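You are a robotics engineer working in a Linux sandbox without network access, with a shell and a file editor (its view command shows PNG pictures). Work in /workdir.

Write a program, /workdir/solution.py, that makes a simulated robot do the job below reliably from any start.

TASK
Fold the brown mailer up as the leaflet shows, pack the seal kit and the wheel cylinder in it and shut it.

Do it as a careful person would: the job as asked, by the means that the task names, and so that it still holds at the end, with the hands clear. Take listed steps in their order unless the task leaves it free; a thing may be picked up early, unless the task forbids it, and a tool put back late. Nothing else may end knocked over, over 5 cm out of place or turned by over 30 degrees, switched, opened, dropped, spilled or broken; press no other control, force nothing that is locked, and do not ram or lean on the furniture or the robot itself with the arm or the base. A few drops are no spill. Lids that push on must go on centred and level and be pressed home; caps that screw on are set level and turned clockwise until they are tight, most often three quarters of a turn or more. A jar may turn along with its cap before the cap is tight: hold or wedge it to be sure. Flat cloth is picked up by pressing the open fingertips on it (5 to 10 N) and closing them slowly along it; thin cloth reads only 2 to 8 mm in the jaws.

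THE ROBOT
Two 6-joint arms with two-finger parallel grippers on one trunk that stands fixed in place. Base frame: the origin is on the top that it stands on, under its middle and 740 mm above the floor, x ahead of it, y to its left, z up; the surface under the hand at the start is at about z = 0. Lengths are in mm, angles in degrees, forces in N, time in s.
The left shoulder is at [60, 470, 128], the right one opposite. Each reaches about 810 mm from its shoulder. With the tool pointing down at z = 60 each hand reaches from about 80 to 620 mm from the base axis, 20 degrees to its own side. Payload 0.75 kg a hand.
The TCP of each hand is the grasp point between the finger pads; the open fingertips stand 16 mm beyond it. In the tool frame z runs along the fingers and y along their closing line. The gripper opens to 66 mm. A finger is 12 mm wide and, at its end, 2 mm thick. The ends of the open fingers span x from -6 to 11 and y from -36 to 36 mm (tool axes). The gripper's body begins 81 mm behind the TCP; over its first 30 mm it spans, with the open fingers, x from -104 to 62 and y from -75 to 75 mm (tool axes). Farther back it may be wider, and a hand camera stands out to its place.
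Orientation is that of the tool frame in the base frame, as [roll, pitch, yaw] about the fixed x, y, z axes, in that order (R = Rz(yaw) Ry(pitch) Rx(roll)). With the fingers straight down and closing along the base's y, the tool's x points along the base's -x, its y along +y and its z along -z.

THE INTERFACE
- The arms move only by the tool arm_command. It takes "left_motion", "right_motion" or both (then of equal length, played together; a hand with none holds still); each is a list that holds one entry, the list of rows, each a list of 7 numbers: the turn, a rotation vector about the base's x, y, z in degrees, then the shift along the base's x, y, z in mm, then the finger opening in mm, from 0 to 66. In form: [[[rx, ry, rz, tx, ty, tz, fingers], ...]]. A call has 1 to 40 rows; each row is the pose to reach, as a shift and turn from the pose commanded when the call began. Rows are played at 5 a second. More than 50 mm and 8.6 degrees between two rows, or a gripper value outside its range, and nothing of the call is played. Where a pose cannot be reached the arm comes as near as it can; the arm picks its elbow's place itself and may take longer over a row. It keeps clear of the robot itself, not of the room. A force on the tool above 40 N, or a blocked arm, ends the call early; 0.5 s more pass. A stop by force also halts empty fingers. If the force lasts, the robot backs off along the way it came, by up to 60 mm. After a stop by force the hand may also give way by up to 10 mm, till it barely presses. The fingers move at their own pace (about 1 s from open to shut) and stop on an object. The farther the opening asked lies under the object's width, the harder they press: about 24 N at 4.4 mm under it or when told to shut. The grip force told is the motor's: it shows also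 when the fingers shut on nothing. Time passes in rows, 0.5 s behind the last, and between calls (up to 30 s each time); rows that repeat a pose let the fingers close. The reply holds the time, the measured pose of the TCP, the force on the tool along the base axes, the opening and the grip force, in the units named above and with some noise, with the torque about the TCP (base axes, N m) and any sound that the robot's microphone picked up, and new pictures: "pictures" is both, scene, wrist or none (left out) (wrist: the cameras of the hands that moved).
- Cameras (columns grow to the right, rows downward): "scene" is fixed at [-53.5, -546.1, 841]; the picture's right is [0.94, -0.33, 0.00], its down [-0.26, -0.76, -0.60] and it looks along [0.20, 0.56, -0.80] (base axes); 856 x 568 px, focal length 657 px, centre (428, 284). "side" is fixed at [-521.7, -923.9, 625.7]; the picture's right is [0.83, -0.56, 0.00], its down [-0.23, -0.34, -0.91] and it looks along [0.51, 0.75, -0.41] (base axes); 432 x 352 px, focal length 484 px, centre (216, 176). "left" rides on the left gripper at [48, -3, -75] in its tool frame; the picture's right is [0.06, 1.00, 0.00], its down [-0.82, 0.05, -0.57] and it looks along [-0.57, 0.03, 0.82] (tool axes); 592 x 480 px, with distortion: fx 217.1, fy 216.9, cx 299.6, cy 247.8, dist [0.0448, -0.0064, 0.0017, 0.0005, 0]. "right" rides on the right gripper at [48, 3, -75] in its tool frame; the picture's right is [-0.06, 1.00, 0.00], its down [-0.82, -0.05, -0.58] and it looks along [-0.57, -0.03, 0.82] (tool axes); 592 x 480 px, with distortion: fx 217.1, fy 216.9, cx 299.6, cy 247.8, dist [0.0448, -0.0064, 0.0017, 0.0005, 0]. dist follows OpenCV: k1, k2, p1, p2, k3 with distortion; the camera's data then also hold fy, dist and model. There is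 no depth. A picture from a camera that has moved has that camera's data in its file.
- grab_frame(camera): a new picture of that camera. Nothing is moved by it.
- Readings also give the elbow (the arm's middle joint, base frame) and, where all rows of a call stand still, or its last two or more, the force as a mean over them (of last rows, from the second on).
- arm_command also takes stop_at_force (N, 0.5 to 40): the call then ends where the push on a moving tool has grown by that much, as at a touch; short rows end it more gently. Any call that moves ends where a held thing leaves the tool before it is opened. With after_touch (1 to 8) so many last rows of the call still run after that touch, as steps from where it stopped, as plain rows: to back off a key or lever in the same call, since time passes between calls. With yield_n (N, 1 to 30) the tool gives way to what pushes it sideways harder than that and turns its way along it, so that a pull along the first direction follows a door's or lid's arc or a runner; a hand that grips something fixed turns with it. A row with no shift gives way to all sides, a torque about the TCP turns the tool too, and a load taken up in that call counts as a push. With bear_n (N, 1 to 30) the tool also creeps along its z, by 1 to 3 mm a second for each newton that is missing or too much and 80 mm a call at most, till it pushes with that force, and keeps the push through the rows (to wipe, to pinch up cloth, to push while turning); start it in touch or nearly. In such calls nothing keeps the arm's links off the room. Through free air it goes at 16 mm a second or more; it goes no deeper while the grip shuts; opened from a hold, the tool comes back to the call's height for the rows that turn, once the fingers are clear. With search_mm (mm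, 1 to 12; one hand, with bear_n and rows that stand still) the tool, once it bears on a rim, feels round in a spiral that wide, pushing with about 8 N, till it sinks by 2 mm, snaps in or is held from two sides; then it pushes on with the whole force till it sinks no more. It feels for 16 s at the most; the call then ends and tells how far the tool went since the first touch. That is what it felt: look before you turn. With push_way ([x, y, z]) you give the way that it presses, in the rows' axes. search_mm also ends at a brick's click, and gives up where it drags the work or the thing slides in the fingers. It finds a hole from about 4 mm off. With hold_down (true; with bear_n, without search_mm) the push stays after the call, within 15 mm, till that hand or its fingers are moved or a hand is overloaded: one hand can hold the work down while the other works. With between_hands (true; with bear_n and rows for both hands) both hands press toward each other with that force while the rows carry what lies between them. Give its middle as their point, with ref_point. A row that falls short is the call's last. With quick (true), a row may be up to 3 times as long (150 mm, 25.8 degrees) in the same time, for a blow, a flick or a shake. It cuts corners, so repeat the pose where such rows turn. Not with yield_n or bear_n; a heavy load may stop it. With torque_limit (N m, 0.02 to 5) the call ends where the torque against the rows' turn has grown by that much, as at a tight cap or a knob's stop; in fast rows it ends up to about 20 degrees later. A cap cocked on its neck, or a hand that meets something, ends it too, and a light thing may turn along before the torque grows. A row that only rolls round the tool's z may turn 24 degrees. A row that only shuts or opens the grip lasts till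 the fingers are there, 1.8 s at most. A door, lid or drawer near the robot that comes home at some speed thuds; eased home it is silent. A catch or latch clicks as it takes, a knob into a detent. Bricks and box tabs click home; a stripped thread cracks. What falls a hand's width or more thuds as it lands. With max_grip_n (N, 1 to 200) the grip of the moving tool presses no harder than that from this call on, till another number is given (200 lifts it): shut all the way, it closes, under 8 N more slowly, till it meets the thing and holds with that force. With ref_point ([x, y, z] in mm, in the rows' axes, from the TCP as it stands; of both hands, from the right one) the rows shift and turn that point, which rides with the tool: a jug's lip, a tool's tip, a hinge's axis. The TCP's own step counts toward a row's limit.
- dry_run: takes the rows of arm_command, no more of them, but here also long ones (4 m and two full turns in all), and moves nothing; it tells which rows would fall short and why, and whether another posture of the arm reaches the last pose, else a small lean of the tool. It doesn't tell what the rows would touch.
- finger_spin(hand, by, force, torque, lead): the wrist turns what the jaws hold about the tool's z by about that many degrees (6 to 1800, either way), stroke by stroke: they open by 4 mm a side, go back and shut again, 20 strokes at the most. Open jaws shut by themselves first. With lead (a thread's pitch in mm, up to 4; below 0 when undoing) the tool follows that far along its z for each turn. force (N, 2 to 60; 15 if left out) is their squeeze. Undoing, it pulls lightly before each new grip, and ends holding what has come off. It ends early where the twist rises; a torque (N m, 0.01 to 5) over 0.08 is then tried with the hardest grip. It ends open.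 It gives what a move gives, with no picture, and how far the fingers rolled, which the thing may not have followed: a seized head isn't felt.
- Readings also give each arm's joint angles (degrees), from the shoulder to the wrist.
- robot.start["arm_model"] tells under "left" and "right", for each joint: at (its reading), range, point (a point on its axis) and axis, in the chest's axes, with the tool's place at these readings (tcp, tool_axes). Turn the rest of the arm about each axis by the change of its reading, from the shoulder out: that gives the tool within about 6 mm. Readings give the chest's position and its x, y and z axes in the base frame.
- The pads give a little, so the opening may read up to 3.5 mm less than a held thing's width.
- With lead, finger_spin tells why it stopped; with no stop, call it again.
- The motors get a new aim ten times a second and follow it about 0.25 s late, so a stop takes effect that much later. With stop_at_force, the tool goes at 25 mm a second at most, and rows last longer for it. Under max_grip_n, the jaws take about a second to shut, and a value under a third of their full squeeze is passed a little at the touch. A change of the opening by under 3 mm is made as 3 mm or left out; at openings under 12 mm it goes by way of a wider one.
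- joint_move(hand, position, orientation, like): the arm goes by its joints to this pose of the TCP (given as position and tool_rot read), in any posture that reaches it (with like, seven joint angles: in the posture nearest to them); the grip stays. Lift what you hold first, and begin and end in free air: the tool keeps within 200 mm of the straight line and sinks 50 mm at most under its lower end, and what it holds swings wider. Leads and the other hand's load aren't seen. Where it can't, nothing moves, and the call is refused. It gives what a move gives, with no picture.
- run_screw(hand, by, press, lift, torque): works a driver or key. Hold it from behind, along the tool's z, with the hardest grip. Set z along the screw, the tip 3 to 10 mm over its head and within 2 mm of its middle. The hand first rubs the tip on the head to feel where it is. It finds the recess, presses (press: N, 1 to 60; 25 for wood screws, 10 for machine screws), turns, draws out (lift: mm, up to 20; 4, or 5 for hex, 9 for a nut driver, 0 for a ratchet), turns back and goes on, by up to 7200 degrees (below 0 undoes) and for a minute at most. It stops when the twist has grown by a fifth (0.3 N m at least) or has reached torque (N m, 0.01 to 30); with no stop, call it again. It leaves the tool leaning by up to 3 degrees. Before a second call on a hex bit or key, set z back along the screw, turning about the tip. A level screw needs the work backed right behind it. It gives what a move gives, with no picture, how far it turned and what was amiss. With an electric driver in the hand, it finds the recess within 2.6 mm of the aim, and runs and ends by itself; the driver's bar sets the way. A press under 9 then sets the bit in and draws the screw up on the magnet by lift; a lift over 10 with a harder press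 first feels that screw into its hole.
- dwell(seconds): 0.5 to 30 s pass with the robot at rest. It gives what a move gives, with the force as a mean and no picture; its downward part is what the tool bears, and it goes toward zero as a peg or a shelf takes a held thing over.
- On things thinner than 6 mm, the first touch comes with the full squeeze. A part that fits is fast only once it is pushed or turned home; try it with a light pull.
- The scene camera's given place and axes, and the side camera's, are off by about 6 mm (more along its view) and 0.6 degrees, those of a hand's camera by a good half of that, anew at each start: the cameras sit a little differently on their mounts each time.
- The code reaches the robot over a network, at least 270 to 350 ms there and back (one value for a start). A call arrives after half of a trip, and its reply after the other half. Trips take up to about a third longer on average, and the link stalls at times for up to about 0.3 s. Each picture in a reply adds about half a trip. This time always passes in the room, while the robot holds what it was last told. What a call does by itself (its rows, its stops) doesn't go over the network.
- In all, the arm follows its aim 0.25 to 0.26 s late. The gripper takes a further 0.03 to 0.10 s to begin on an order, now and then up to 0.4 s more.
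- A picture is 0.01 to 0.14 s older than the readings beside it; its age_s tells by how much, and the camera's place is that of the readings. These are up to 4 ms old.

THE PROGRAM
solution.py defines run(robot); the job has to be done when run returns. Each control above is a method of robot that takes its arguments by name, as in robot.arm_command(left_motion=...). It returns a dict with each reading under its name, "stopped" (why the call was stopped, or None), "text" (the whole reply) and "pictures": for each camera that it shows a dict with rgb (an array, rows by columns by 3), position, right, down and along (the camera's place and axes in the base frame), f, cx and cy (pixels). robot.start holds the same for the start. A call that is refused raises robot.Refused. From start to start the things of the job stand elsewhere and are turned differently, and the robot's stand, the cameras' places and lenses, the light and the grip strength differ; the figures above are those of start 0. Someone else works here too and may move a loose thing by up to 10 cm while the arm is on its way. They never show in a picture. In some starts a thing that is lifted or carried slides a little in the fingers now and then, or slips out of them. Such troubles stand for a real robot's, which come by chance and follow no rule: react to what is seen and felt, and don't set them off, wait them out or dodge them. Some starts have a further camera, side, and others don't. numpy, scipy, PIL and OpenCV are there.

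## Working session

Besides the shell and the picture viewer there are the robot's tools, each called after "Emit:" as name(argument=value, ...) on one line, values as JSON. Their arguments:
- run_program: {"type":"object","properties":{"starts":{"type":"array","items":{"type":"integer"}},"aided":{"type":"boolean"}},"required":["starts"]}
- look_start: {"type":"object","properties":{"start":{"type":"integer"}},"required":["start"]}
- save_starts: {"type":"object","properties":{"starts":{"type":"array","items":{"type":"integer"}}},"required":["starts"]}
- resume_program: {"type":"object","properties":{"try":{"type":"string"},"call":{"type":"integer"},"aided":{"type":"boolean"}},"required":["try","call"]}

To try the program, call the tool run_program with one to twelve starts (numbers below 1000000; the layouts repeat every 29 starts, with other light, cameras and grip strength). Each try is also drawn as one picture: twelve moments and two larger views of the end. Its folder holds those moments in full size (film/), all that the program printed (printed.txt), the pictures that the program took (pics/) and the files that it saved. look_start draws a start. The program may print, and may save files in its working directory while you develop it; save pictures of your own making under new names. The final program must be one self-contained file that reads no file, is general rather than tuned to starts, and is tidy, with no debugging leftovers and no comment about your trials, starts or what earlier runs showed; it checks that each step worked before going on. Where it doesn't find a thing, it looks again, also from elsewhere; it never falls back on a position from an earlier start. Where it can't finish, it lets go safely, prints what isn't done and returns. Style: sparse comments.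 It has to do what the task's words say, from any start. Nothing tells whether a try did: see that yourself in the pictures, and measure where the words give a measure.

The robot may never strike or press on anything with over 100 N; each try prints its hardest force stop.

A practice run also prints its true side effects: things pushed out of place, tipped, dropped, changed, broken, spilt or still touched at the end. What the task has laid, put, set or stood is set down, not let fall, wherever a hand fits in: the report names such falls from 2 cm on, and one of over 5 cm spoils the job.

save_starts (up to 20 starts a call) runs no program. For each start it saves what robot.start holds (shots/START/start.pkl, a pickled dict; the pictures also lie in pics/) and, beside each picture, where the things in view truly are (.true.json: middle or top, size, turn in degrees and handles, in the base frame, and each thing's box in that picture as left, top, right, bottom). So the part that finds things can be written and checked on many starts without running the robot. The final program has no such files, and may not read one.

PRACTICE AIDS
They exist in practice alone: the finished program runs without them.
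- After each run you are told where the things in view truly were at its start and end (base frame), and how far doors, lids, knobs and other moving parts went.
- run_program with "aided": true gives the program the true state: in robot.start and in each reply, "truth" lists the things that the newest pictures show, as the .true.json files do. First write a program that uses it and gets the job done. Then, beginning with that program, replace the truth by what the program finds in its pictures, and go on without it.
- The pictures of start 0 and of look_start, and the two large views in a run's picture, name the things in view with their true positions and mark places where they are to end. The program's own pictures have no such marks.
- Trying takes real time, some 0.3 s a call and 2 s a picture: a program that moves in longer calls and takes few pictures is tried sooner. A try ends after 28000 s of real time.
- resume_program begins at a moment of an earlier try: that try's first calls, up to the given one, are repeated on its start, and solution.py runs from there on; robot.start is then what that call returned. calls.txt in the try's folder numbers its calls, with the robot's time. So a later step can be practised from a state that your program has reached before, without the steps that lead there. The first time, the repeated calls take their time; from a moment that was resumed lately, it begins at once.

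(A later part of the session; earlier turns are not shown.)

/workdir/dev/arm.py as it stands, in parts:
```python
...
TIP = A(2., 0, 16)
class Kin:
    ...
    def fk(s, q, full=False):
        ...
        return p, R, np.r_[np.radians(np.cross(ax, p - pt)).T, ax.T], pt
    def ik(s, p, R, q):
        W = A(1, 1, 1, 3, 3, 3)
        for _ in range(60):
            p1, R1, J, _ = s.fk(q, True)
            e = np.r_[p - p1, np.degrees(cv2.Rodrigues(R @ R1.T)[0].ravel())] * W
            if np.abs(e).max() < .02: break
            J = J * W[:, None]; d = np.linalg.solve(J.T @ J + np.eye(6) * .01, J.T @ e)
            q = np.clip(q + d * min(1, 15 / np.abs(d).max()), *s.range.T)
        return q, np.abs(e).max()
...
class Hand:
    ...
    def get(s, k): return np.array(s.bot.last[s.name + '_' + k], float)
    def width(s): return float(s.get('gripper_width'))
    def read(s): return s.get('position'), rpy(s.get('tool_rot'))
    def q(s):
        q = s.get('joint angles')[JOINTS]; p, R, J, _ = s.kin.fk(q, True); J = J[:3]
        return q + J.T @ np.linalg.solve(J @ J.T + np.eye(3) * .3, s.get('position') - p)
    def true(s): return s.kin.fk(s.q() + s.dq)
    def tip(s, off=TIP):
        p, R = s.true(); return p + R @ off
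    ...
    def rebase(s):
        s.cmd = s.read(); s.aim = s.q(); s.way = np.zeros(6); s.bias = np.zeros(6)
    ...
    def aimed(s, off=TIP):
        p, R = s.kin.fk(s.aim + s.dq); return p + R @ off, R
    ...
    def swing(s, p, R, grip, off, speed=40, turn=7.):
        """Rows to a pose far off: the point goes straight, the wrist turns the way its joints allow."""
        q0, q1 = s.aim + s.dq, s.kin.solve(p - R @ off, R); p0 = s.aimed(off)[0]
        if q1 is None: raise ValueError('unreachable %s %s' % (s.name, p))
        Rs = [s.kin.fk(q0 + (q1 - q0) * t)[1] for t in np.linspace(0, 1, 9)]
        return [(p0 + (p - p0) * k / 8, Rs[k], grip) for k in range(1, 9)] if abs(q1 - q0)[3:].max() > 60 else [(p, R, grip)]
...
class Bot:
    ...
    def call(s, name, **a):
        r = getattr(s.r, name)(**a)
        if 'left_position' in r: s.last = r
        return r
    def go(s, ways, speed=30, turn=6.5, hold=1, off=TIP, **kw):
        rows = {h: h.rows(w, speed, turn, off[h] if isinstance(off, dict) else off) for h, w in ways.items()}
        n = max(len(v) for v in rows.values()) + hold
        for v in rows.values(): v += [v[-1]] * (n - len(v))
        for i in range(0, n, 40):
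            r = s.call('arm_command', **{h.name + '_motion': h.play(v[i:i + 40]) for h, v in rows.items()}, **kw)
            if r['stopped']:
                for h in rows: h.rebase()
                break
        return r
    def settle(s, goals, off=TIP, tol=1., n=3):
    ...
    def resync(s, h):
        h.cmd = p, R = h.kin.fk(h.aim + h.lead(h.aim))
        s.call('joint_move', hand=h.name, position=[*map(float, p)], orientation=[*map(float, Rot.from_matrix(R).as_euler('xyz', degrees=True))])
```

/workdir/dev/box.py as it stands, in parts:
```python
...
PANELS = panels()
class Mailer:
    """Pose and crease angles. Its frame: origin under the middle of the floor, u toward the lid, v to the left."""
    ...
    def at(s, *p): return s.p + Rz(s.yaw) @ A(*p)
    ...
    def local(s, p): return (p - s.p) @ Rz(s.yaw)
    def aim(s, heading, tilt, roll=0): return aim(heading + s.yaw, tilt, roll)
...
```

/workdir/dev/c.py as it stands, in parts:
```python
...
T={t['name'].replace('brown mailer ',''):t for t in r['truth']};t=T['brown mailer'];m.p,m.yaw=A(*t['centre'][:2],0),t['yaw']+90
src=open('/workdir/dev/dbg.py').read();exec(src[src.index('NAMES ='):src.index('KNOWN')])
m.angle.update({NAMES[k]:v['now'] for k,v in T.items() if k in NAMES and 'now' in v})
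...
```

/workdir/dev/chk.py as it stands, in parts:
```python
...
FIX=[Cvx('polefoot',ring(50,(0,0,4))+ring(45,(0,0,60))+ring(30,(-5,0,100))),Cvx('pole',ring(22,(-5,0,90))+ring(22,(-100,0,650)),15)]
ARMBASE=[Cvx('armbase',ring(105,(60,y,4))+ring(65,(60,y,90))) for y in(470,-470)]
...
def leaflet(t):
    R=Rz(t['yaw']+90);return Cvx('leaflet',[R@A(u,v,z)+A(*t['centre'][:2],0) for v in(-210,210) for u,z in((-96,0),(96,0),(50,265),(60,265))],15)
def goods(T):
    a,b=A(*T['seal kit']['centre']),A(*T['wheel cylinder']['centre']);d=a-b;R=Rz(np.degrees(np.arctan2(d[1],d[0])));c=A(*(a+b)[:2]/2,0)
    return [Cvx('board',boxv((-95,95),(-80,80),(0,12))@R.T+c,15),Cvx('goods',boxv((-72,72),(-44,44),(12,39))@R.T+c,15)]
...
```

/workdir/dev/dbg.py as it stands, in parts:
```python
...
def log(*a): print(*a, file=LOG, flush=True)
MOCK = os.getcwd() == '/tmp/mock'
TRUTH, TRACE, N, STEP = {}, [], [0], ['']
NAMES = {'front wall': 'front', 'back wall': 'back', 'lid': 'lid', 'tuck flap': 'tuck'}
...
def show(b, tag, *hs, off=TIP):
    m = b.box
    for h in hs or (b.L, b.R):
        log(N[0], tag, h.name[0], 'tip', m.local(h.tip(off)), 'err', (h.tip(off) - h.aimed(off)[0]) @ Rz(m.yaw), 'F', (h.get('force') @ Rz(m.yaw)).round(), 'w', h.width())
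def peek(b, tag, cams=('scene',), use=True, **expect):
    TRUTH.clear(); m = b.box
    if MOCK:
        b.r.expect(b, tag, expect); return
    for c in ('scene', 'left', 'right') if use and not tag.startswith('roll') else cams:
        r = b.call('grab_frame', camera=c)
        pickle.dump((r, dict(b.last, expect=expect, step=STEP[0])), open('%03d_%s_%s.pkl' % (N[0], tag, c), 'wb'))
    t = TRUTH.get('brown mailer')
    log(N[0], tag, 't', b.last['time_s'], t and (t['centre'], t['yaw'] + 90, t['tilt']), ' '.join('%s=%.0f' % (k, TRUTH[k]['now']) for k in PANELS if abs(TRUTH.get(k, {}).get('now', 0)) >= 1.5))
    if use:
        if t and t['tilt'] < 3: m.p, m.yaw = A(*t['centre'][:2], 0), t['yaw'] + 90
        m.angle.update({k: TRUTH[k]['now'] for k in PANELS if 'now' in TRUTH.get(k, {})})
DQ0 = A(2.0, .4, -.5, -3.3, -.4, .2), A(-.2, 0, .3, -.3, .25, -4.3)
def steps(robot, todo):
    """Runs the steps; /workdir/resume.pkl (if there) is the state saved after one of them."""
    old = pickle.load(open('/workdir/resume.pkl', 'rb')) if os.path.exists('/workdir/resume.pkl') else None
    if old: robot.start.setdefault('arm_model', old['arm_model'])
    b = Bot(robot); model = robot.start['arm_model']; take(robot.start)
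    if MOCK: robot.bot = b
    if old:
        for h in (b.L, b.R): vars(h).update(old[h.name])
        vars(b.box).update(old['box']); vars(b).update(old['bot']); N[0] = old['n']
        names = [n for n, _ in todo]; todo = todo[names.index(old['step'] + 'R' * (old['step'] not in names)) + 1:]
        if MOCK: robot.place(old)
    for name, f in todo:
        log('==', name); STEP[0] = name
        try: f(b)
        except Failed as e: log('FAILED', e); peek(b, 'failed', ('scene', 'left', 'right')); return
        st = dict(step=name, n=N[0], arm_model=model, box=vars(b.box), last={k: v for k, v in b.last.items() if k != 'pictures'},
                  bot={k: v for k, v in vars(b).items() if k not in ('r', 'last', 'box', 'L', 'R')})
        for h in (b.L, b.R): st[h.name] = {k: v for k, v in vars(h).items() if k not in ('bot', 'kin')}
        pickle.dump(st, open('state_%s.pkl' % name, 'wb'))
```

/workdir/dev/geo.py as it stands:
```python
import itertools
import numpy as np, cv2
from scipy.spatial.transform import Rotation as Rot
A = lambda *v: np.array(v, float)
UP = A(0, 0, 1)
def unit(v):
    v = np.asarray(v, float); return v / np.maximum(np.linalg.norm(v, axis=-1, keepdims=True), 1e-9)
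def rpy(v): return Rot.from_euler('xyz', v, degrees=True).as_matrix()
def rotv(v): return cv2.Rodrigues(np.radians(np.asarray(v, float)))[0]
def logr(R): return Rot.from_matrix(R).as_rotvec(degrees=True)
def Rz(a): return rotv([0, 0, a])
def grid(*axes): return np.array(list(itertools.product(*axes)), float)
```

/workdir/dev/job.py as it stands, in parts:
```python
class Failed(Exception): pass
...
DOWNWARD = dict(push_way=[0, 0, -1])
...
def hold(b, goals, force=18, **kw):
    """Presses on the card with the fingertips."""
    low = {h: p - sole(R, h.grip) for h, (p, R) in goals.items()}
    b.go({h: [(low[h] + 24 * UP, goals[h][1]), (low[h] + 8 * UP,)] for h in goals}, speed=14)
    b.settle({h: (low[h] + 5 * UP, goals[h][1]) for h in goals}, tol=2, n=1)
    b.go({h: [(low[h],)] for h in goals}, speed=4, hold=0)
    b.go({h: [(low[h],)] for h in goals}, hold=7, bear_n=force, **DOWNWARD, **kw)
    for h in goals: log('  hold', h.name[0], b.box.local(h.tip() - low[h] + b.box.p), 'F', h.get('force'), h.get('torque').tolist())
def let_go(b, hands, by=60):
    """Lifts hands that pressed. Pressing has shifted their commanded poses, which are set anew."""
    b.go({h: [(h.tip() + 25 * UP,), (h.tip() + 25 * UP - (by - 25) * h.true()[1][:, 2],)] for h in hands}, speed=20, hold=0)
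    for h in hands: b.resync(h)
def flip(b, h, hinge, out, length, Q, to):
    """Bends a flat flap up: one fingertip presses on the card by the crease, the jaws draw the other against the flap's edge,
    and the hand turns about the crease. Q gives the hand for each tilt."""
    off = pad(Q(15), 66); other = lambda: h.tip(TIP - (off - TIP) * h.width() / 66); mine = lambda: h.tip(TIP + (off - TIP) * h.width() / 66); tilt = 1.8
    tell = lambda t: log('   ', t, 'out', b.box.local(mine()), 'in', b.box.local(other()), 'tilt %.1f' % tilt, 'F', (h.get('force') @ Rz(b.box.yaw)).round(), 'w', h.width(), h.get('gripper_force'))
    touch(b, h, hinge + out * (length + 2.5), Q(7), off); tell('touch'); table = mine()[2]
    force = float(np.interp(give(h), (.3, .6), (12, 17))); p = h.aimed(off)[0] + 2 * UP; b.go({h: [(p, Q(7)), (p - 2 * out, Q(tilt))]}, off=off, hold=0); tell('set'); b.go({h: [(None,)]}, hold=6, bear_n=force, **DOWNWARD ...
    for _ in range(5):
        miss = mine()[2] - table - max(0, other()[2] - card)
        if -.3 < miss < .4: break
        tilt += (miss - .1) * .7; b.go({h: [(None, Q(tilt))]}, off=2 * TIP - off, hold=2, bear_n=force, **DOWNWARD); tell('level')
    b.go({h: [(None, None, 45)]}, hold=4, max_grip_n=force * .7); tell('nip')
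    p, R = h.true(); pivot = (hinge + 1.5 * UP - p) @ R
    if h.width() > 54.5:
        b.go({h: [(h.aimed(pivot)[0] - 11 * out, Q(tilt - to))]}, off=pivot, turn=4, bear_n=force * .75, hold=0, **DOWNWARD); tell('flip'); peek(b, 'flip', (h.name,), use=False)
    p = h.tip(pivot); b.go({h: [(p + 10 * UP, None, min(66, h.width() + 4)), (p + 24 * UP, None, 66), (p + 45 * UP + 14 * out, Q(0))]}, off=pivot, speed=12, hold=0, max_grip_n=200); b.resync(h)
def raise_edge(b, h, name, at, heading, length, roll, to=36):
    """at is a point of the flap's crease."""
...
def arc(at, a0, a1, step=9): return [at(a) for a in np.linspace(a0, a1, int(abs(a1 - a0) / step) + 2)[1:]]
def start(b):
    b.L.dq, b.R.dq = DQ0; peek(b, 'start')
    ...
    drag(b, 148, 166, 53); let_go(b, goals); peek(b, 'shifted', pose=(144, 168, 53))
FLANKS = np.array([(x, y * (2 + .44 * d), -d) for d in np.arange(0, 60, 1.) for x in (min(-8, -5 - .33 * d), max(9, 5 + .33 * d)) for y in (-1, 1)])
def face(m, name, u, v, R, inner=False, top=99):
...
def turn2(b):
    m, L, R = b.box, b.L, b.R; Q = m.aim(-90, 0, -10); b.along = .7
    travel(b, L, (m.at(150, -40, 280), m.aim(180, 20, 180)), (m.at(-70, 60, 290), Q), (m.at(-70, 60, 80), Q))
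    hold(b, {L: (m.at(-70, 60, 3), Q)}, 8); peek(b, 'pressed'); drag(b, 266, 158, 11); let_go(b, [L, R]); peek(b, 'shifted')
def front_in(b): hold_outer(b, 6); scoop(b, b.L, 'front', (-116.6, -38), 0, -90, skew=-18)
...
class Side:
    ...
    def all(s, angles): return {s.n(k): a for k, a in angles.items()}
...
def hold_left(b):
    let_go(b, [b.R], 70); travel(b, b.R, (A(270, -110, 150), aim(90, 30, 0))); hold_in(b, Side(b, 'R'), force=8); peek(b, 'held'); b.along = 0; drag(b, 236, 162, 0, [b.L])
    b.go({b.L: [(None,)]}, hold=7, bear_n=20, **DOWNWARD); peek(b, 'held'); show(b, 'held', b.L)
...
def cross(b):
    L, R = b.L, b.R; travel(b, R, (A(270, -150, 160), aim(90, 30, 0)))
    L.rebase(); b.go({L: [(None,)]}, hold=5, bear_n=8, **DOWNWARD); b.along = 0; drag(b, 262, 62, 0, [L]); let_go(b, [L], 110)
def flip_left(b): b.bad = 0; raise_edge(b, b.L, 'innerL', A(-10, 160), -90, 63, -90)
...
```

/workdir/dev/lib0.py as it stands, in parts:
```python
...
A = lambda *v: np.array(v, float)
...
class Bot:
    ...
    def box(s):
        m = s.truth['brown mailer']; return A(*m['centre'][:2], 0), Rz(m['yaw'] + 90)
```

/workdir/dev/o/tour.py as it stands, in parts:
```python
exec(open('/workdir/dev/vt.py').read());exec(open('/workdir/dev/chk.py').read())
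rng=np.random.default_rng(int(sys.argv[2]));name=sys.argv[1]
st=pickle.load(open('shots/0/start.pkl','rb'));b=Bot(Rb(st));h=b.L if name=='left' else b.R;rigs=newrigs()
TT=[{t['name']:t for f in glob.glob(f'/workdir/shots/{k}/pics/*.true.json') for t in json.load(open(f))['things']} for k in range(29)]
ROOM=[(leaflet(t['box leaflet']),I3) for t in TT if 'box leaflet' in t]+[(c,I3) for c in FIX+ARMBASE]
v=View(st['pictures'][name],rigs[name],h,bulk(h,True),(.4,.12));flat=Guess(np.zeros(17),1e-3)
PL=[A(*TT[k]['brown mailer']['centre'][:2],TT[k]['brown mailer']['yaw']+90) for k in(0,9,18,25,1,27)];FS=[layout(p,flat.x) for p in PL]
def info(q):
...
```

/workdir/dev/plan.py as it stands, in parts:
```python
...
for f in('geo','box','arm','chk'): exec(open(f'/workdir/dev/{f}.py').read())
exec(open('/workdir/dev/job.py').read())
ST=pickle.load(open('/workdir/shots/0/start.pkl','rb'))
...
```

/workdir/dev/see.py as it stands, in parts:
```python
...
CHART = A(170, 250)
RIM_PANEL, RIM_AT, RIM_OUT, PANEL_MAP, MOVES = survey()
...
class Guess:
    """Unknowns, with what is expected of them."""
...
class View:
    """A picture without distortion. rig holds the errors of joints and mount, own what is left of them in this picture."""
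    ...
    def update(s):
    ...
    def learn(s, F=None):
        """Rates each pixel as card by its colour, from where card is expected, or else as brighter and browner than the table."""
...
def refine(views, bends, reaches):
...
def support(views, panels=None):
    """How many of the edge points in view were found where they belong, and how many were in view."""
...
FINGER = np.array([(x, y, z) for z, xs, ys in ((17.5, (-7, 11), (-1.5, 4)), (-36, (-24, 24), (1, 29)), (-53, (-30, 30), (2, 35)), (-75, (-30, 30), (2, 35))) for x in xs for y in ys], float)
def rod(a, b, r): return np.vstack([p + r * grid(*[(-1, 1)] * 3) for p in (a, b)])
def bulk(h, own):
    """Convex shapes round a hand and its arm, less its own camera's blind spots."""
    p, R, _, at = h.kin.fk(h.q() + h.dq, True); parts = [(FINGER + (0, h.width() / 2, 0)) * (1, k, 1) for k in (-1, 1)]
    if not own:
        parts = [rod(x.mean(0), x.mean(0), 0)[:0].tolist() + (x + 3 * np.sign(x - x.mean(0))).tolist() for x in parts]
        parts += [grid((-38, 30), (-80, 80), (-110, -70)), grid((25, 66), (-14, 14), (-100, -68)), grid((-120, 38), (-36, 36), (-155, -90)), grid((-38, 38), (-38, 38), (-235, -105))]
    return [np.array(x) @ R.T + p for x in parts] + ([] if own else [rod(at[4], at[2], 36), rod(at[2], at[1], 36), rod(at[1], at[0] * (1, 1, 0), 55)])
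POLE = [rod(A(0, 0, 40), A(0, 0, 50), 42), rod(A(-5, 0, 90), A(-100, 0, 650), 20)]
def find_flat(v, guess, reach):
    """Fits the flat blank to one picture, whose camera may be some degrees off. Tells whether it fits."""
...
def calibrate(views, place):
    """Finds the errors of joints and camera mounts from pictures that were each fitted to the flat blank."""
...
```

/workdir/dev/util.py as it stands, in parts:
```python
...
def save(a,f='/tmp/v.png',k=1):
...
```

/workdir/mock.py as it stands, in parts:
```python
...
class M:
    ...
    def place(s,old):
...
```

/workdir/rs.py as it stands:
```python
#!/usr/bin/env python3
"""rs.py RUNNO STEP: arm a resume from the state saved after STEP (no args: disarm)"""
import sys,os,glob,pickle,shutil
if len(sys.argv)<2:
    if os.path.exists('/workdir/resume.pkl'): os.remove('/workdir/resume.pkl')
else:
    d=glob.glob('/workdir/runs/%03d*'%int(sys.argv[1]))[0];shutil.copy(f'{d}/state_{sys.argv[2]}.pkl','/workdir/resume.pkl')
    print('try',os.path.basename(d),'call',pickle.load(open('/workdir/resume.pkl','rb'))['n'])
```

```bash
cd /workdir; cat runs/*/log.txt | grep '>>' | sed -E 's/^[0-9]+ >> //; s/-?[0-9]+(\.[0-9]+)?/N/g' | sort | uniq -c | sort -rn | cut -c1-260 | head -40; grep -h -B1 -A22 "== flips" runs/075_start0/log.txt | cut -c1-170 | head -5; sed -n '/^0*49 \|before/,$p' runs/075_start0/log.txt | cut -c1-165 | sed -n 1,30p
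```

```text
     23 stopped in row N (left hand): the force on the tool passed its limit at N N (the readings are from after the stop); the commanded pose is now the measured one
     21 left joints allow a turn about the tool's z of: [N, N]
     19 left_still pressing with: N
     11 stopped in row N (right hand): the held thing left the tool; the commanded pose is now the measured one
     11 stopped in row N (right hand): the force on the tool passed its limit at N N (the readings are from after the stop); the commanded pose is now the measured one
      4 heard: click
      4   >> stops so far: N, the hardest at N N
      2 right_mean force: [N, N, N]
      2 left_mean force: [N, N, N]
      1 the left upper arm leant on something, up to N N
      1 stopped in row N (left hand): the held thing left the tool; the commanded pose is now the measured one
      1 right hand out of reach, approached as far as the arm can: row N (row N: the arm would meet the robot's body; short by N mm and N degrees)
      1   >> stopped in row N (right hand): the force on the tool passed its limit at N N (the readings are from after the stop); the commanded pose is now the measured one
25 shifted t 27.9 ([147.0, 164.0, 2.0], 53.0, 0) 
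== flips
30 before t 36.1 ([147.0, 164.0, 2.0], 53.0, 0) 
  touch l z 0.8 give 0.72 pen 4.4 F [-3.7  4.9 11.8]
    touch out [ -25.2 -224.5    1.1] in [ -25.4 -160.2    9.1] tilt 1.8 F [ 2.  6. 12.] w 64.8 0.0
30 before t 36.1 ([147.0, 164.0, 2.0], 53.0, 0) 
  touch l z 0.8 give 0.72 pen 4.4 F [-3.7  4.9 11.8]
    touch out [ -25.2 -224.5    1.1] in [ -25.4 -160.2    9.1] tilt 1.8 F [ 2.  6. 12.] w 64.8 0.0
    set out [ -26.  -225.1    2.4] in [ -25.7 -159.2    4.1] tilt 1.8 F [ -5. -18.   0.] w 65.9 0.1
    down out [ -27.8 -226.7    3.5] in [ -27.6 -160.8    3.5] tilt 1.8 F [ 0. -3. 22.] w 65.9 0.0
    level out [ -28.6 -228.     1.6] in [ -28.2 -162.1    3.5] tilt 3.4 F [10. 21. 23.] w 65.9 0.1
    level out [ -28.5 -228.     1.1] in [ -28.3 -162.1    3.5] tilt 3.7 F [10. 20. 21.] w 65.9 0.1
    nip out [ -29.  -225.1    0.9] in [ -28.9 -164.2    3.4] tilt 3.7 F [ 5. 13. 24.] w 61.0 10.8
    flip out [ -29.8 -210.4   40.6] in [ -30.5 -161.3    5.6] tilt 3.7 F [ -5. -14.  15.] w 60.2 10.7
42 flip t 58.5 ([145.0, 159.0, 2.0], 53.0, 0) topR=2 innerR=36
47 let t 62.7 ([144.0, 159.0, 2.0], 53.0, 0) innerR=13
51 before t 68.2 ([144.0, 159.0, 2.0], 53.0, 0) innerR=13
  touch l z 1.3 give 0.52 pen 4.8 F [-0.6  2.2 13.3]
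    touch out [-119.2  -38.     1.6] in [-55.1 -38.4   9.3] tilt 1.8 F [ 1.  2. 13.] w 64.5 0.1
    set out [-118.5  -38.3    2.7] in [-53.5 -38.3   4.7] tilt 1.8 F [-11.  -9.  -2.] w 65.1 0.1
    down out [-119.8  -40.     3.9] in [-53.9 -39.6   4.2] tilt 1.8 F [-1.  2. 18.] w 65.9 1.5
    level out [-119.9  -39.8    1.4] in [-54.1 -39.7   4. ] tilt 3.3 F [ 9. 11. 21.] w 65.9 1.2
    nip out [-118.1  -40.1    1.2] in [-55.  -40.2   4. ] tilt 3.3 F [ 8.  9. 24.] w 63.2 11.5
    flip out [-104.4  -39.6   39.7] in [-52.5 -39.5   3.6] tilt 3.3 F [-11.  -2.  15.] w 63.2 11.5
62 flip t 88.1 ([149.0, 159.0, 2.0], 54.0, 0) front=37 innerR=13
67 let t 92.6 ([135.0, 144.0, 61.0], 52.0, 29) front=14 innerR=13
68 >> the left upper arm leant on something, up to 13 N
71 before t 98.1 ([284.0, 363.0, 39.0], 74.0, 15) front=12 outerL=10 topL=2 outerR=3 topR=2 innerR=16
  touch l z 2.7 give 0.30 pen 6.2 F [-2.5  3.2 32.2]
    touch out [276.9 -22.9   3. ] in [212.5 -23.3  10.6] tilt 1.8 F [ 1.  4. 32.] w 64.8 0.0
    set out [276.7 -23.4   3.6] in [210.8 -23.9   5.7] tilt 1.8 F [ 4. -8.  8.] w 65.9 0.1
    down out [276.7 -23.6   3.7] in [210.8 -24.4   5.2] tilt 1.8 F [ 3.  3. 16.] w 65.9 0.0
    level out [276.7 -23.6   3.7] in [210.8 -24.3   5.4] tilt 2.2 F [-2. 11. 15.] w 65.9 0.0
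    level out [276.7 -23.7   3.6] in [210.8 -24.4   5.5] tilt 2.5 F [-2. 13. 20.] w 65.9 0.1
    nip out [271.8 -24.4   3.3] in [225.9 -24.7   4.5] tilt 2.5 F [ 5.  9. 17.] w 45.9 3.0
```

```bash
cd /workdir; cat > dev/lay.py <<'E'
exec(open('/workdir/dev/vt.py').read());exec(open('/workdir/dev/chk.py').read())
TT=[{t['name']:t for f in glob.glob(f'/workdir/shots/{k}/pics/*.true.json') for t in json.load(open(f))['things']} for k in range(29)]
def px(P): P=np.array(P)[...,:2];return np.int32(np.stack([150-(P[...,1]-90)*.3,215-P[...,0]*.36],-1))
def blank(im,x,col):
    m=Mailer();m.p,m.yaw=A(*x[:2],0),x[2]
    for k,p in PANELS.items(): cv2.polylines(im,[px([m.at(u,v,0) for u,v in p[3]])],True,col)
def room(im,T):
    for c in ([leaflet(T['box leaflet'])] if 'box leaflet' in T else [])+goods(T)[:1]+FIX[:1]+ARMBASE: cv2.polylines(im,[cv2.convexHull(px(c.V))],True,(0,0,200))
if __name__=='__main__':
    ims=[]
    for k,T in enumerate(TT):
        im=np.full((260,300,3),255,np.uint8);t=T['brown mailer'];blank(im,(*t['centre'][:2],t['yaw']+90),(200,100,0));room(im,T);cv2.putText(im,str(k),(3,14),0,.5,(255,0,0));im[-1]=im[:,-1]=0;ims.append(im)
    im=np.full((260,300,3),255,np.uint8)
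    for T in TT: room(im,T)
    blank(im,(144,168,53),(200,100,0));ims.append(im);util.save(util.grid(ims,6));print(TT[3]['box leaflet'],[k for k in TT[3] if 'mailer' not in k])
E
python3 dev/lay.py
```

```text
{'name': 'box leaflet', 'centre': [534.0, 172.0, 133.0], 'size': [420.0, 193.0, 265.0], 'yaw': -111.0, 'tilt': 0, 'foot_top_z': [0.0, 265.0], 'box': [28, 178, 375, 472]} ['seal kit', 'wheel cylinder', 'box leaflet']
```

View /tmp/v.png

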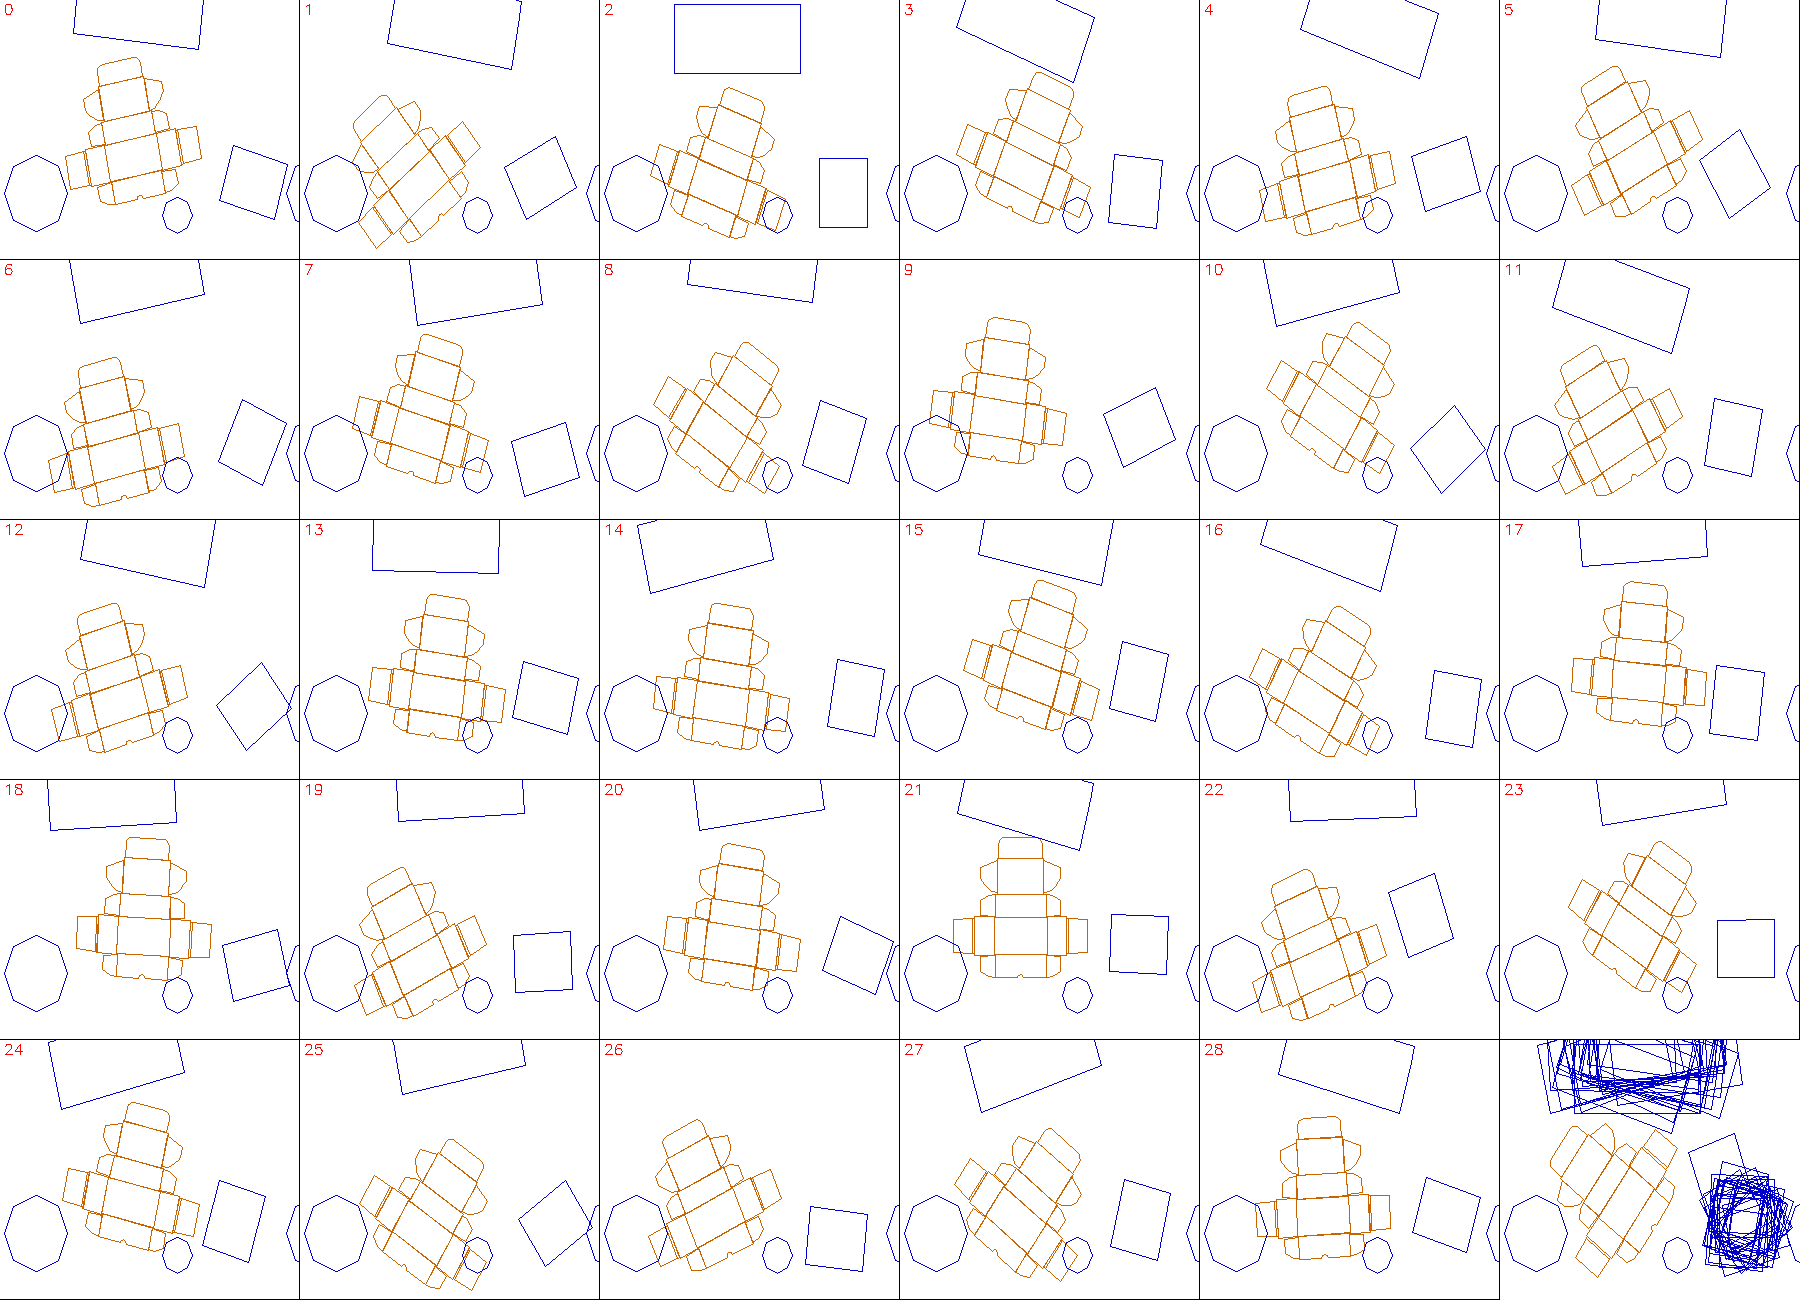

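```bash
cd /workdir
cat > b.sh <<'E'
#!/bin/bash
cd /workdir; cat dev/geo.py dev/box.py dev/arm.py dev/see.py dev/dbg.py "$@" > solution.py; python3 -m py_compile solution.py
E
python3 - <<'E'
s=open('dev/see.py').read()
a=s.index("def bulk(h, own):");z=s.index("POLE =")
s=s[:a]+'''def bulk(h, own):
    """Convex shapes round a hand and its arm. Its own camera sees only the fingers."""
    p, R, _, at = h.kin.fk(h.q() + h.dq, True); shape = FINGER + (0 if own else 3) * np.sign(FINGER - FINGER.mean(0))
    parts = [(shape + (0, h.width() / 2, 0)) * (1, k, 1) for k in (-1, 1)]
    if not own: parts += [grid((-38, 30), (-80, 80), (-110, -70)), grid((25, 66), (-14, 14), (-100, -68)), grid((-120, 38), (-36, 36), (-155, -90)), grid((-38, 38), (-38, 38), (-235, -105))]
    return [x @ R.T + p for x in parts] + ([] if own else [rod(at[4], at[2], 36), rod(at[2], at[1], 36), rod(at[1], at[0] * (1, 1, 0), 55)])
'''+s[z:]
s+='''def take_view(b, name, slack):
    hand = {'left': b.L, 'right': b.R}.get(name); hidden = POLE + [x for h in (b.L, b.R) for x in bulk(h, h is hand)]
    return View(b.call('grab_frame', camera=name)['pictures'][name], b.rigs[name], hand, hidden, slack)
'''
open('dev/see.py','w').write(s)
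s=open('dev/arm.py').read()
s=s.replace('''    def ik(s, p, R, q):
        W = A(1, 1, 1, 3, 3, 3)
''','''    def ik(s, p, R, q, turn=3):
        W = A(1, 1, 1, turn, turn, turn)
''').replace("q = np.clip(q + d * min(1, 15 / np.abs(d).max()), *s.range.T)","q = np.clip(q + d * min(1, 15 / np.abs(d).max()), *s.range.T)")
s=s.replace('''            if r['stopped']:
                for h in rows: h.rebase()
                break
''','''            if r['stopped']:
                for h in (s.L, s.R): h.rebase()
                break
''')
open('dev/arm.py','w').write(s)
s=open('dev/job.py').read()
s=s.replace("UP = A(0, 0, 1)\n","")
a=s.index("def start(b):");z=s.index("FLANKS =")
s=s[:a]+'''TOUR = [((285, 280, 210, 35, 0, -35), (295, 10, 190, 70, 5, -65)), ((195, 215, 135, 180, 55, -150), (135, -50, 100, 115, 15, -85)),
        ((235, 190, 140, -80, 55, 135), (155, -95, 110, 160, 45, -110)), ((105, 270, 150, -60, 55, -140), (215, -35, 110, 40, 35, 155)),
        ((140, 255, 105, 5, 45, 180), (315, 45, 185, 125, 40, 25)), ((245, 290, 130, -135, 35, -10), (215, -95, 160, 75, 45, -10))]
def start(b):
    """Finds the blank, and from pictures of it the errors of the arms' joints and of the cameras."""
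    b.rigs = {h.name: Guess(np.zeros(12), np.repeat((3, 3, 3, .4), 3)) for h in (b.L, b.R)}; b.rigs['scene'] = Guess(np.zeros(12), np.repeat((1e-3, 1e-3, 8, .6), 3))
    def overview():
        v = take_view(b, 'scene', (.1, .01)); return v if find_flat(v, A(150, 150, 0), (200, 180)) else None
    for _ in range(3):
        first = None if MOCK else overview(); views = [first] if first else []; place = Guess(first.place.x if first else (150, 150, 0), (60, 60, 30))
        for poses in TOUR:
            b.go({h: h.swing(A(*k[:3]), aim(*k[3:]), 66, TIP) for h, k in zip((b.L, b.R), poses)}, speed=42, turn=7.8)
            for h in (b.L, b.R):
                h.learn()
                if MOCK: peek(b, 'tour'); continue
                v = take_view(b, h.name, (.35, .1)); ok = find_flat(v, place.x, (40, 12) if views else (200, 180)); log('  tour', h.name, ok, support([v]))
                if ok:
                    if not views: place = Guess(v.place.x, (60, 60, 30))
                    views.append(v); flat = calibrate(views, place); h.dq = b.rigs[h.name].x[:6]
        if MOCK: return
        last = first and overview()
        if last and np.abs(last.place.x - place.x).max() > 4 or min(sum(v.hand is h for v in views) for h in (b.L, b.R)) < 4: log('  again'); continue
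        refine(views, flat, (3, 3)); good, seen = support(views)
        if good > .85 * seen: break
    else: raise Failed('the blank was not found')
    for h in (b.L, b.R): h.dq = b.rigs[h.name].x[:6]
    log('  cal', place.x, good, seen, *(b.rigs[k].x for k in b.rigs), np.sqrt(np.mean([v.own.x ** 2 for v in views], 0)) * 10)
    b.rigs = {k: Guess(g.x, 1e-3) for k, g in b.rigs.items()}; b.box.p, b.box.yaw = A(*place.x[:2], 0), place.x[2]; peek(b, 'start')
def drag(b, x, y, goal, hands=None, along=0, tol=6):
    """Moves the mailer with hands that press on it already. It takes two to turn it. It draws back early and goes forward late."""
    m, hands = b.box, hands or (b.L, b.R)
    for k in range(4):
        yaw = goal if len(hands) > 1 else m.yaw
        if abs(yaw - m.yaw) < tol * .42 and np.linalg.norm(A(x, y, 0) - m.p) < tol: break
        spot = {h: (m.local(h.tip()), Rz(-m.yaw) @ h.aimed()[1], h.aimed()[0] - h.tip()) for h in hands}
        turn, step = (yaw - m.yaw) * 1.1, A(x, y, 0) - m.p; n = int(max(abs(turn) / 3, np.linalg.norm(step) / 10)) + 1
        pace = lambda t: A(t if turn < 8 else t * t if step[0] > 0 else 1 - (1 - t) ** 3, t, t)
        at = lambda p, R, lead, t: (m.p + step * pace(t) + Rz(m.yaw + turn * t) @ p + lead, Rz(m.yaw + turn * t * along) @ R)
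        b.go({h: [at(*spot[h], k / n) for k in range(1, n + 1)] for h in hands}, bear_n=8, **DOWNWARD); show(b, 'moved'); peek(b, 'moved', pose=(x, y, yaw))
SPOTS = np.array([(u, v, 3) for u, v in grid(range(-100, 260, 10), range(-210, 211, 10)) if PANEL_MAP[int(v + CHART[1]) - 12:, int(u + CHART[0]) - 12:][:25, :25].min() >= 0])
def turn1(b):
    """Slides the flat blank to where the left hand can get at its flaps."""
    m, L, R = b.box, b.L, b.R; stance = {L: aim(-70, 0, 0), R: aim(112, 40, 0)}; goal = A(148, 166, 53)
    for _ in range(7):
        turn = (goal[2] - m.yaw + 180) % 360 - 180; m.yaw = goal[2] - turn
        if abs(turn) < 4 and np.linalg.norm(m.p[:2] - goal[:2]) < 10: return
        for part in [k for k in (1, .7, .5, .3) if abs(turn) * k < 52] + [0]:
            yaw = m.yaw + turn * part; end = A(min(goal[0], 372 - 280 * np.cos(np.radians(max(abs(yaw) - 16, 0)))), goal[1], 0)
            P = np.array([SPOTS @ Rz(m.yaw).T + m.p, SPOTS @ Rz(yaw).T + end]); x, y = P[..., 0], P[..., 1]
            left = ((np.linalg.norm(P[..., :2] - L.kin.point[0][:2], axis=2) > 215) & (x > 70) & (x < 300) & (np.hypot(x, y) > 170)).all(0); right = ((x > 130) & (x < 310) & (y < 125)).all(0)
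            gap = np.where(left[:, None] & right, (y[:, :, None] - y[:, None]).min(0), 0) if part else -np.linalg.norm(SPOTS[:, None], axis=2) + 999 * left[:, None]
            i, j = np.unravel_index(gap.argmax(), gap.shape)
            if gap[i, j] > 140: break
        spots = {L: SPOTS[i], R: SPOTS[j]} if part else {L: SPOTS[i]}; goals = lambda: {h: (m.at(*p), stance[h]) for h, p in spots.items()}; log('  stage', part, end, yaw, *spots.values(), gap[i, j])
        b.go({h: h.swing(p + 90 * UP, Q, 0, TIP) for h, (p, Q) in goals().items()}); before = m.p; peek(b, 'above')
        if np.linalg.norm(m.p - before) > 15: continue
        hold(b, goals(), 6); drag(b, *end[:2], yaw, list(spots), tol=6 if part == 1 else 14); let_go(b, spots, 70); peek(b, 'shifted')
    raise Failed('the blank could not be moved')
'''+s[z:]
s=s.replace("Q = m.aim(-90, 0, -10); b.along = .7","Q = m.aim(-90, 0, -10)").replace("drag(b, 266, 158, 11)","drag(b, 266, 158, 11, along=.7)").replace("b.along = 0; ","").replace("drag(b, 262, 62, 0, [L])","drag(b, 264, 54, 0, [L])")
s=s.replace("""    p = h.tip(pivot); b.go({h: [(p + 10 * UP, None, min(66, h.width() + 4)), (p + 24 * UP, None, 66), (p + 45 * UP + 14 * out, Q(0))]}, off=pivot, speed=12, hold=0, max_grip_n=200); b.resync(h)
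""","""    p, R = h.tip(pivot), h.aimed()[1]; rock = lambda a: rotv(out * a) @ R
    b.go({h: [(p + 10 * UP, None, min(66, h.width() + 4)), (p + 17 * UP, rock(14), 66), (p + 22 * UP, rock(-14)), (p + 60 * UP + 14 * out, Q(0))]}, off=pivot, speed=12, hold=0, max_grip_n=200); b.resync(h)
""").replace("(.3, .6), (12, 17)","(.3, .6), (11, 14)")
open('dev/job.py','w').write(s)
s=open('dev/dbg.py').read()
s=s.replace("DQ0 = A(2.0, .4, -.5, -3.3, -.4, .2), A(-.2, 0, .3, -.3, .25, -4.3)\n","")
s=s.replace("""    if old:
        for h in (b.L, b.R): vars(h).update(old[h.name])
        vars(b.box).update(old['box']); vars(b).update(old['bot']); N[0] = old['n']""","""    if old:
        for h in (b.L, b.R): vars(h).update(old[h.name])
        vars(b.box).update(old['box']); vars(b).update(old['bot']); N[0] = old['n']; b.rigs = {k: Guess(x, 1e-3) for k, x in old['rigs'].items()}""")
s=s.replace("if k not in ('r', 'last', 'box', 'L', 'R')})","if k not in ('r', 'last', 'box', 'L', 'R', 'rigs')}, rigs={k: g.x for k, g in b.rigs.items()})")
s=s.replace("""    for c in ('scene', 'left', 'right') if use and not tag.startswith('roll') else cams:""","""    if not use or tag.startswith('roll'):
        if not WATCH: return
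    for c in ('scene', 'left', 'right') if use and not tag.startswith('roll') else cams:""").replace("TRUTH, TRACE,","WATCH = False\nTRUTH, TRACE,")
open('dev/dbg.py','w').write(s)
E
sed -i 's/^STOP = .*/STOP = 3/' dev/x1.py; ./b.sh dev/job.py dev/x1.py; for s in $(seq 0 28); do echo "start $s: $(OWN=1 ./mock.py $s | grep -vE '^(left|right|before|let|flip) ?' | awk 'NF>1' | tr '\n' ';' | cut -c1-330)"; grep stage /tmp/mock/log.txt | tr '\n' ';'; echo; done 2>&1 | head -70
```

```text
start 0: mock ok;
  stage 1 [148. 166.   0.] 53.0 [150.  40.   3.] [ -30. -210.    3.] 279.752415029694;
start 1: mock ok;
  stage 1 [148. 166.   0.] 53.0 [250.  30.   3.] [ -30. -210.    3.] 362.7247402436275;
start 2: mock ok;
  stage 0.5 [ 92. 166.   0.] 16.5 [170. 110.   3.] [ 180. -110.    3.] 208.10018822396327;  stage 1 [148. 166.   0.] 53.0 [220.  40.   3.] [ -20. -210.    3.] 307.8686164459897;
start 3: moved rroom:-5(rail/leaflet);shifted rroom:2(rail/leaflet);mock ok;
  stage 0.5 [ 92. 166.   0.] 15.0 [150. 100.   3.] [ 170. -110.    3.] 197.6680426186539;  stage 1 [148. 166.   0.] 53.0 [220.  40.   3.] [ -10. -210.    3.] 301.00983694584687;
start 4: mock ok;
  stage 1 [148. 166.   0.] 53.0 [230.  40.   3.] [  10. -190.    3.] 276.39083407540613;
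start 5: mock ok;
  stage 1 [148. 166.   0.] 53.0 [190.  30.   3.] [ -30. -210.    3.] 315.19116609903847;
start 6: mock ok;
  stage 0.7 [118.2 166.    0. ] 41.0 [240.  60.   3.] [  70. -120.    3.] 213.62829089979942;  stage 1 [148. 166.   0.] 53.0 [250.  40.   3.] [ -30. -210.    3.] 372.37392317303505;
start 7: moved hh:24(block/block);mock ok;
  stage 0.7 [103.3 166.    0. ] 32.3 [80. 70.  3.] [  70. -120.    3.] 165.94327180605094;  stage 1 [148. 166.   0.] 53.0 [250.  40.   3.] [ -30. -210.    3.] 360.93411613461546;
start 8: mock ok;
  stage 0.5 [ 92. 166.   0.] 9.5 [ 90. 100.   3.] [ 160. -110.    3.] 195.56664391257118;  stage 1 [148. 166.   0.] 53.0 [160.  40.   3.] [  10. -190.    3.] 251.6028292326649;
start 9: mock ok;
  stage 0.7 [106.8 166.    0. ] 34.699999999999996 [70. 70.  3.] [  10. -210.    3.] 264.3571028944571;  stage 1 [148. 166.   0.] 53.0 [250.  40.   3.] [ -30. -210.    3.] 364.9342768183207;
start 10: moved rfix:19(rail/polefoot);mock ok;
  stage 0.5 [ 92. 166.   0.] 10.5 [ 0. 90.  3.] [  40. -120.    3.] 199.19410956874458;  stage 1 [148. 166.   0.] 53.0 [160.  40.   3.] [  10. -190.    3.] 253.48395756353167;
start 11: moved rroom:-5(rail/leaflet);shifted rroom:-3(rail/leaflet);mock ok;
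  stage 1 [148. 166.   0.] 53.0 [250.  40.   3.] [ -30. -210.    3.] 354.4016204538233;
start 12: mock ok;
  stage 1 [148. 166.   0.] 53.0 [230.  40.   3.] [ -10. -210.    3.] 306.4683893806595;
start 13: mock ok;
  stage 0.7 [106.8 166.    0. ] 34.699999999999996 [90. 60.  3.] [  40. -140.    3.] 191.09495870031083;  stage 1 [148. 166.   0.] 53.0 [250.  40.   3.] [ -30. -210.    3.] 364.9342768183207;
start 14: moved hh:24(block/block);mock ok;
  stage 0.7 [106.8 166.    0. ] 34.699999999999996 [120.  60.   3.] [  70. -120.    3.] 171.2895973254794;  stage 1 [148. 166.   0.] 53.0 [250.  40.   3.] [ -30. -210.    3.] 364.9342768183207;
start 15: mock ok;
  stage 0.7 [102.4 166.    0. ] 31.699999999999996 [60. 70.  3.] [  30. -160.    3.] 209.47248891663688;  stage 1 [148. 166.   0.] 53.0 [250.  40.   3.] [ -30. -210.    3.] 359.8348396562477;
start 16: mock ok;
  stage 0.5 [ 92. 166.   0.] 12.0 [160. 110.   3.] [ 180. -110.    3.] 202.11252797559382;  stage 1 [148. 166.   0.] 53.0 [220.  40.   3.] [   0. -200.    3.] 280.4959961560204;
start 17: moved rroom:-2(cam/goods);mock ok;
  stage 0.7 [108.2 166.    0. ] 35.599999999999994 [70. 70.  3.] [  10. -210.    3.] 262.5955913026051;  stage 1 [148. 166.   0.] 53.0 [250.  40.   3.] [ -30. -210.    3.] 366.269621905798;
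start 18: mock ok;
  stage 0.7 [109.2 166.    0. ] 36.199999999999996 [70. 70.  3.] [ -20. -210.    3.] 274.9060336694157;  stage 1 [148. 166.   0.] 53.0 [250.  40.   3.] [ -30. -210.    3.] 367.1096649695296;
start 19: mock ok;
  stage 1 [148. 166.   0.] 53.0 [250.  40.   3.] [ -30. -210.    3.] 347.4424326757334;
start 20: mock ok;
  stage 0.7 [106.8 166.    0. ] 34.699999999999996 [70. 70.  3.] [  20. -210.    3.] 258.66430766014867;  stage 1 [148. 166.   0.] 53.0 [250.  40.   3.] [ -30. -210.    3.] 364.9342768183207;
start 21: moved rroom:4(cam/goods);mock ok;
  stage 0.7 [110.8 166.    0. ] 37.099999999999994 [70. 70.  3.] [ -30. -210.    3.] 280.0;  stage 1 [148. 166.   0.] 53.0 [250.  40.   3.] [ -30. -210.    3.] 368.2942187749862;
start 22: moved rroom:-1(cam/goods);mock ok;
  stage 1 [148. 166.   0.] 53.0 [250.  40.   3.] [ -10. -210.    3.] 326.5707735060785;
start 23: moved rfix:20(rail/polefoot);mock ok;
  stage 0.5 [ 92. 166.   0.] 10.5 [ 0. 90.  3.] [  40. -120.    3.] 199.19410956874458;  stage 1 [148. 166.   0.] 53.0 [160.  40.   3.] [  10. -190.    3.] 253.48395756353167;
start 24: mock ok;
  stage 0.7 [104.5 166.    0. ] 33.199999999999996 [70. 70.  3.] [  30. -190.    3.] 239.46125043903203;  stage 1 [148. 166.   0.] 53.0 [250.  40.   3.] [ -30. -210.    3.] 362.5087809426544;
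start 25: mock ok;
  stage 0.5 [ 92. 166.   0.] 10.0 [160. 110.   3.] [ 180. -110.    3.] 195.40030564829385;  stage 1 [148. 166.   0.] 53.0 [160.  40.   3.] [  10. -190.    3.] 252.5530098428474;
start 26: mock ok;
  stage 1 [148. 166.   0.] 53.0 [230.  40.   3.] [ -30. -210.    3.] 336.4576948117443;
start 27: mock ok;
  stage 0.5 [ 92. 166.   0.] 8.0 [ 90. 100.   3.] [ 160. -110.    3.] 198.21417736852516;  stage 1 [148. 166.   0.] 53.0 [160.  40.   3.] [  20. -180.    3.] 237.34320925755463;
start 28: mock ok;
  stage 1 [148. 166.   0.] 53.0 [160.  40.   3.] [  20. -180.    3.] 227.02553152001838;
```

```bash
cd /workdir; python3 - <<'E'
s=open('dev/job.py').read()
s=s.replace("R: aim(112, 40, 0)}","R: aim(108, 30, 0)}").replace("right = ((x > 130) & (x < 310) & (y < 125)).all(0)","right = ((x > 135) & (x < 285) & (np.abs(y - 50) < 75)).all(0)").replace("(x > 70) & (x < 300)","(x > 70) & (x < 280)").replace("if gap[i, j] > 140","if gap[i, j] > 165")
open('dev/job.py','w').write(s)
E
./b.sh dev/job.py dev/x1.py; for s in $(seq 0 28); do echo -n "$s: $(OWN=1 ./mock.py $s | grep -vE '^(left|right|before|let|flip|mock ok) ?' | awk 'NF>1' | tr '\n' ';' | cut -c1-330) $(grep stage /tmp/mock/log.txt | awk '{printf "%s/%d ", $2, $NF}') | "; done; echo; OWN=1 ./mock.py 0 | tail -14; ./rs.py
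```

```text
0:  1/232  | 1:  1/347  | 2:  0.5/206 1/248  | 3: moved hh:23(block/block); 0.5/189 1/244  | 4:  1/208  | 5:  1/265  | 6:  0.7/213 1/350  | 7: moved hh:8(block/block);shifted hh:10(block/block); 0.7/165 1/333  | 8: above hh:24(block/block); 0.5/195 1/210  | 9:  0.7/264 1/337  | 10:  0.5/199 1/212  | 11: moved rroom:5(rail/leaflet);shifted rroom:9(rail/leaflet); 1/327  | 12:  1/235  | 13: moved hh:9(block/block);shifted hh:11(block/block); 0.7/171 1/337  | 14: moved hh:9(block/block);shifted hh:12(block/block); 0.7/171 1/337  | 15:  0.7/200 1/332  | 16: moved hh:24(block/block);above hh:19(block/block); 0.5/193 1/226  | 17:  0.7/213 1/338  | 18: moved rfix:22(rail/polefoot); 0.7/204 1/345  | 19:  1/320  | 20:  0.7/225 1/337  | 21:  0.7/277 1/346  | 22:  1/265  | 23: moved hh:25(block/block); 0.5/199 1/212  | 24:  0.7/222 1/334  | 25:  0.5/194 1/211  | 26:  1/296  | 27: above hh:22(block/block); 0.5/198 1/196  | 28:  1/197  | 
moved 
shifted 
before 
flip 
let lwp:9(/)
before 
flip lfix:20(rail/polefoot)
let 
before 
flip lbox:1(finger/lid)
let 
mock ok
left [  16.  -63.   56.  -60.   19. -138.] [137.  37. 161.  76. 107.  64.] maxstep [ 9.  9. 11. 11. 10. 12.]
right [  44.  -16.   40.  -37.   27. -105.] [ 81.  37. 124.  43.  99.  59.] maxstep [ 5. 11. 20.  9. 12. 13.]
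```

```bash
cd /workdir; sed -i 's/stance = {L: aim(-70, 0, 0), R: aim(108/stance = {L: aim(-10, 0, 0), R: aim(108/' dev/job.py; ./b.sh dev/job.py dev/x1.py; for s in 3 7 8 10 13 14 16 27; do echo -n "$s: $(OWN=1 ./mock.py $s | grep -vE '^(left|right|before|let|flip|mock ok) ?' | awk 'NF>1' | tr '\n' ';' | cut -c1-330)| "; done
```

```text
3: | 7: | 8: | 10: | 13: | 14: | 16: | 27: | 
```

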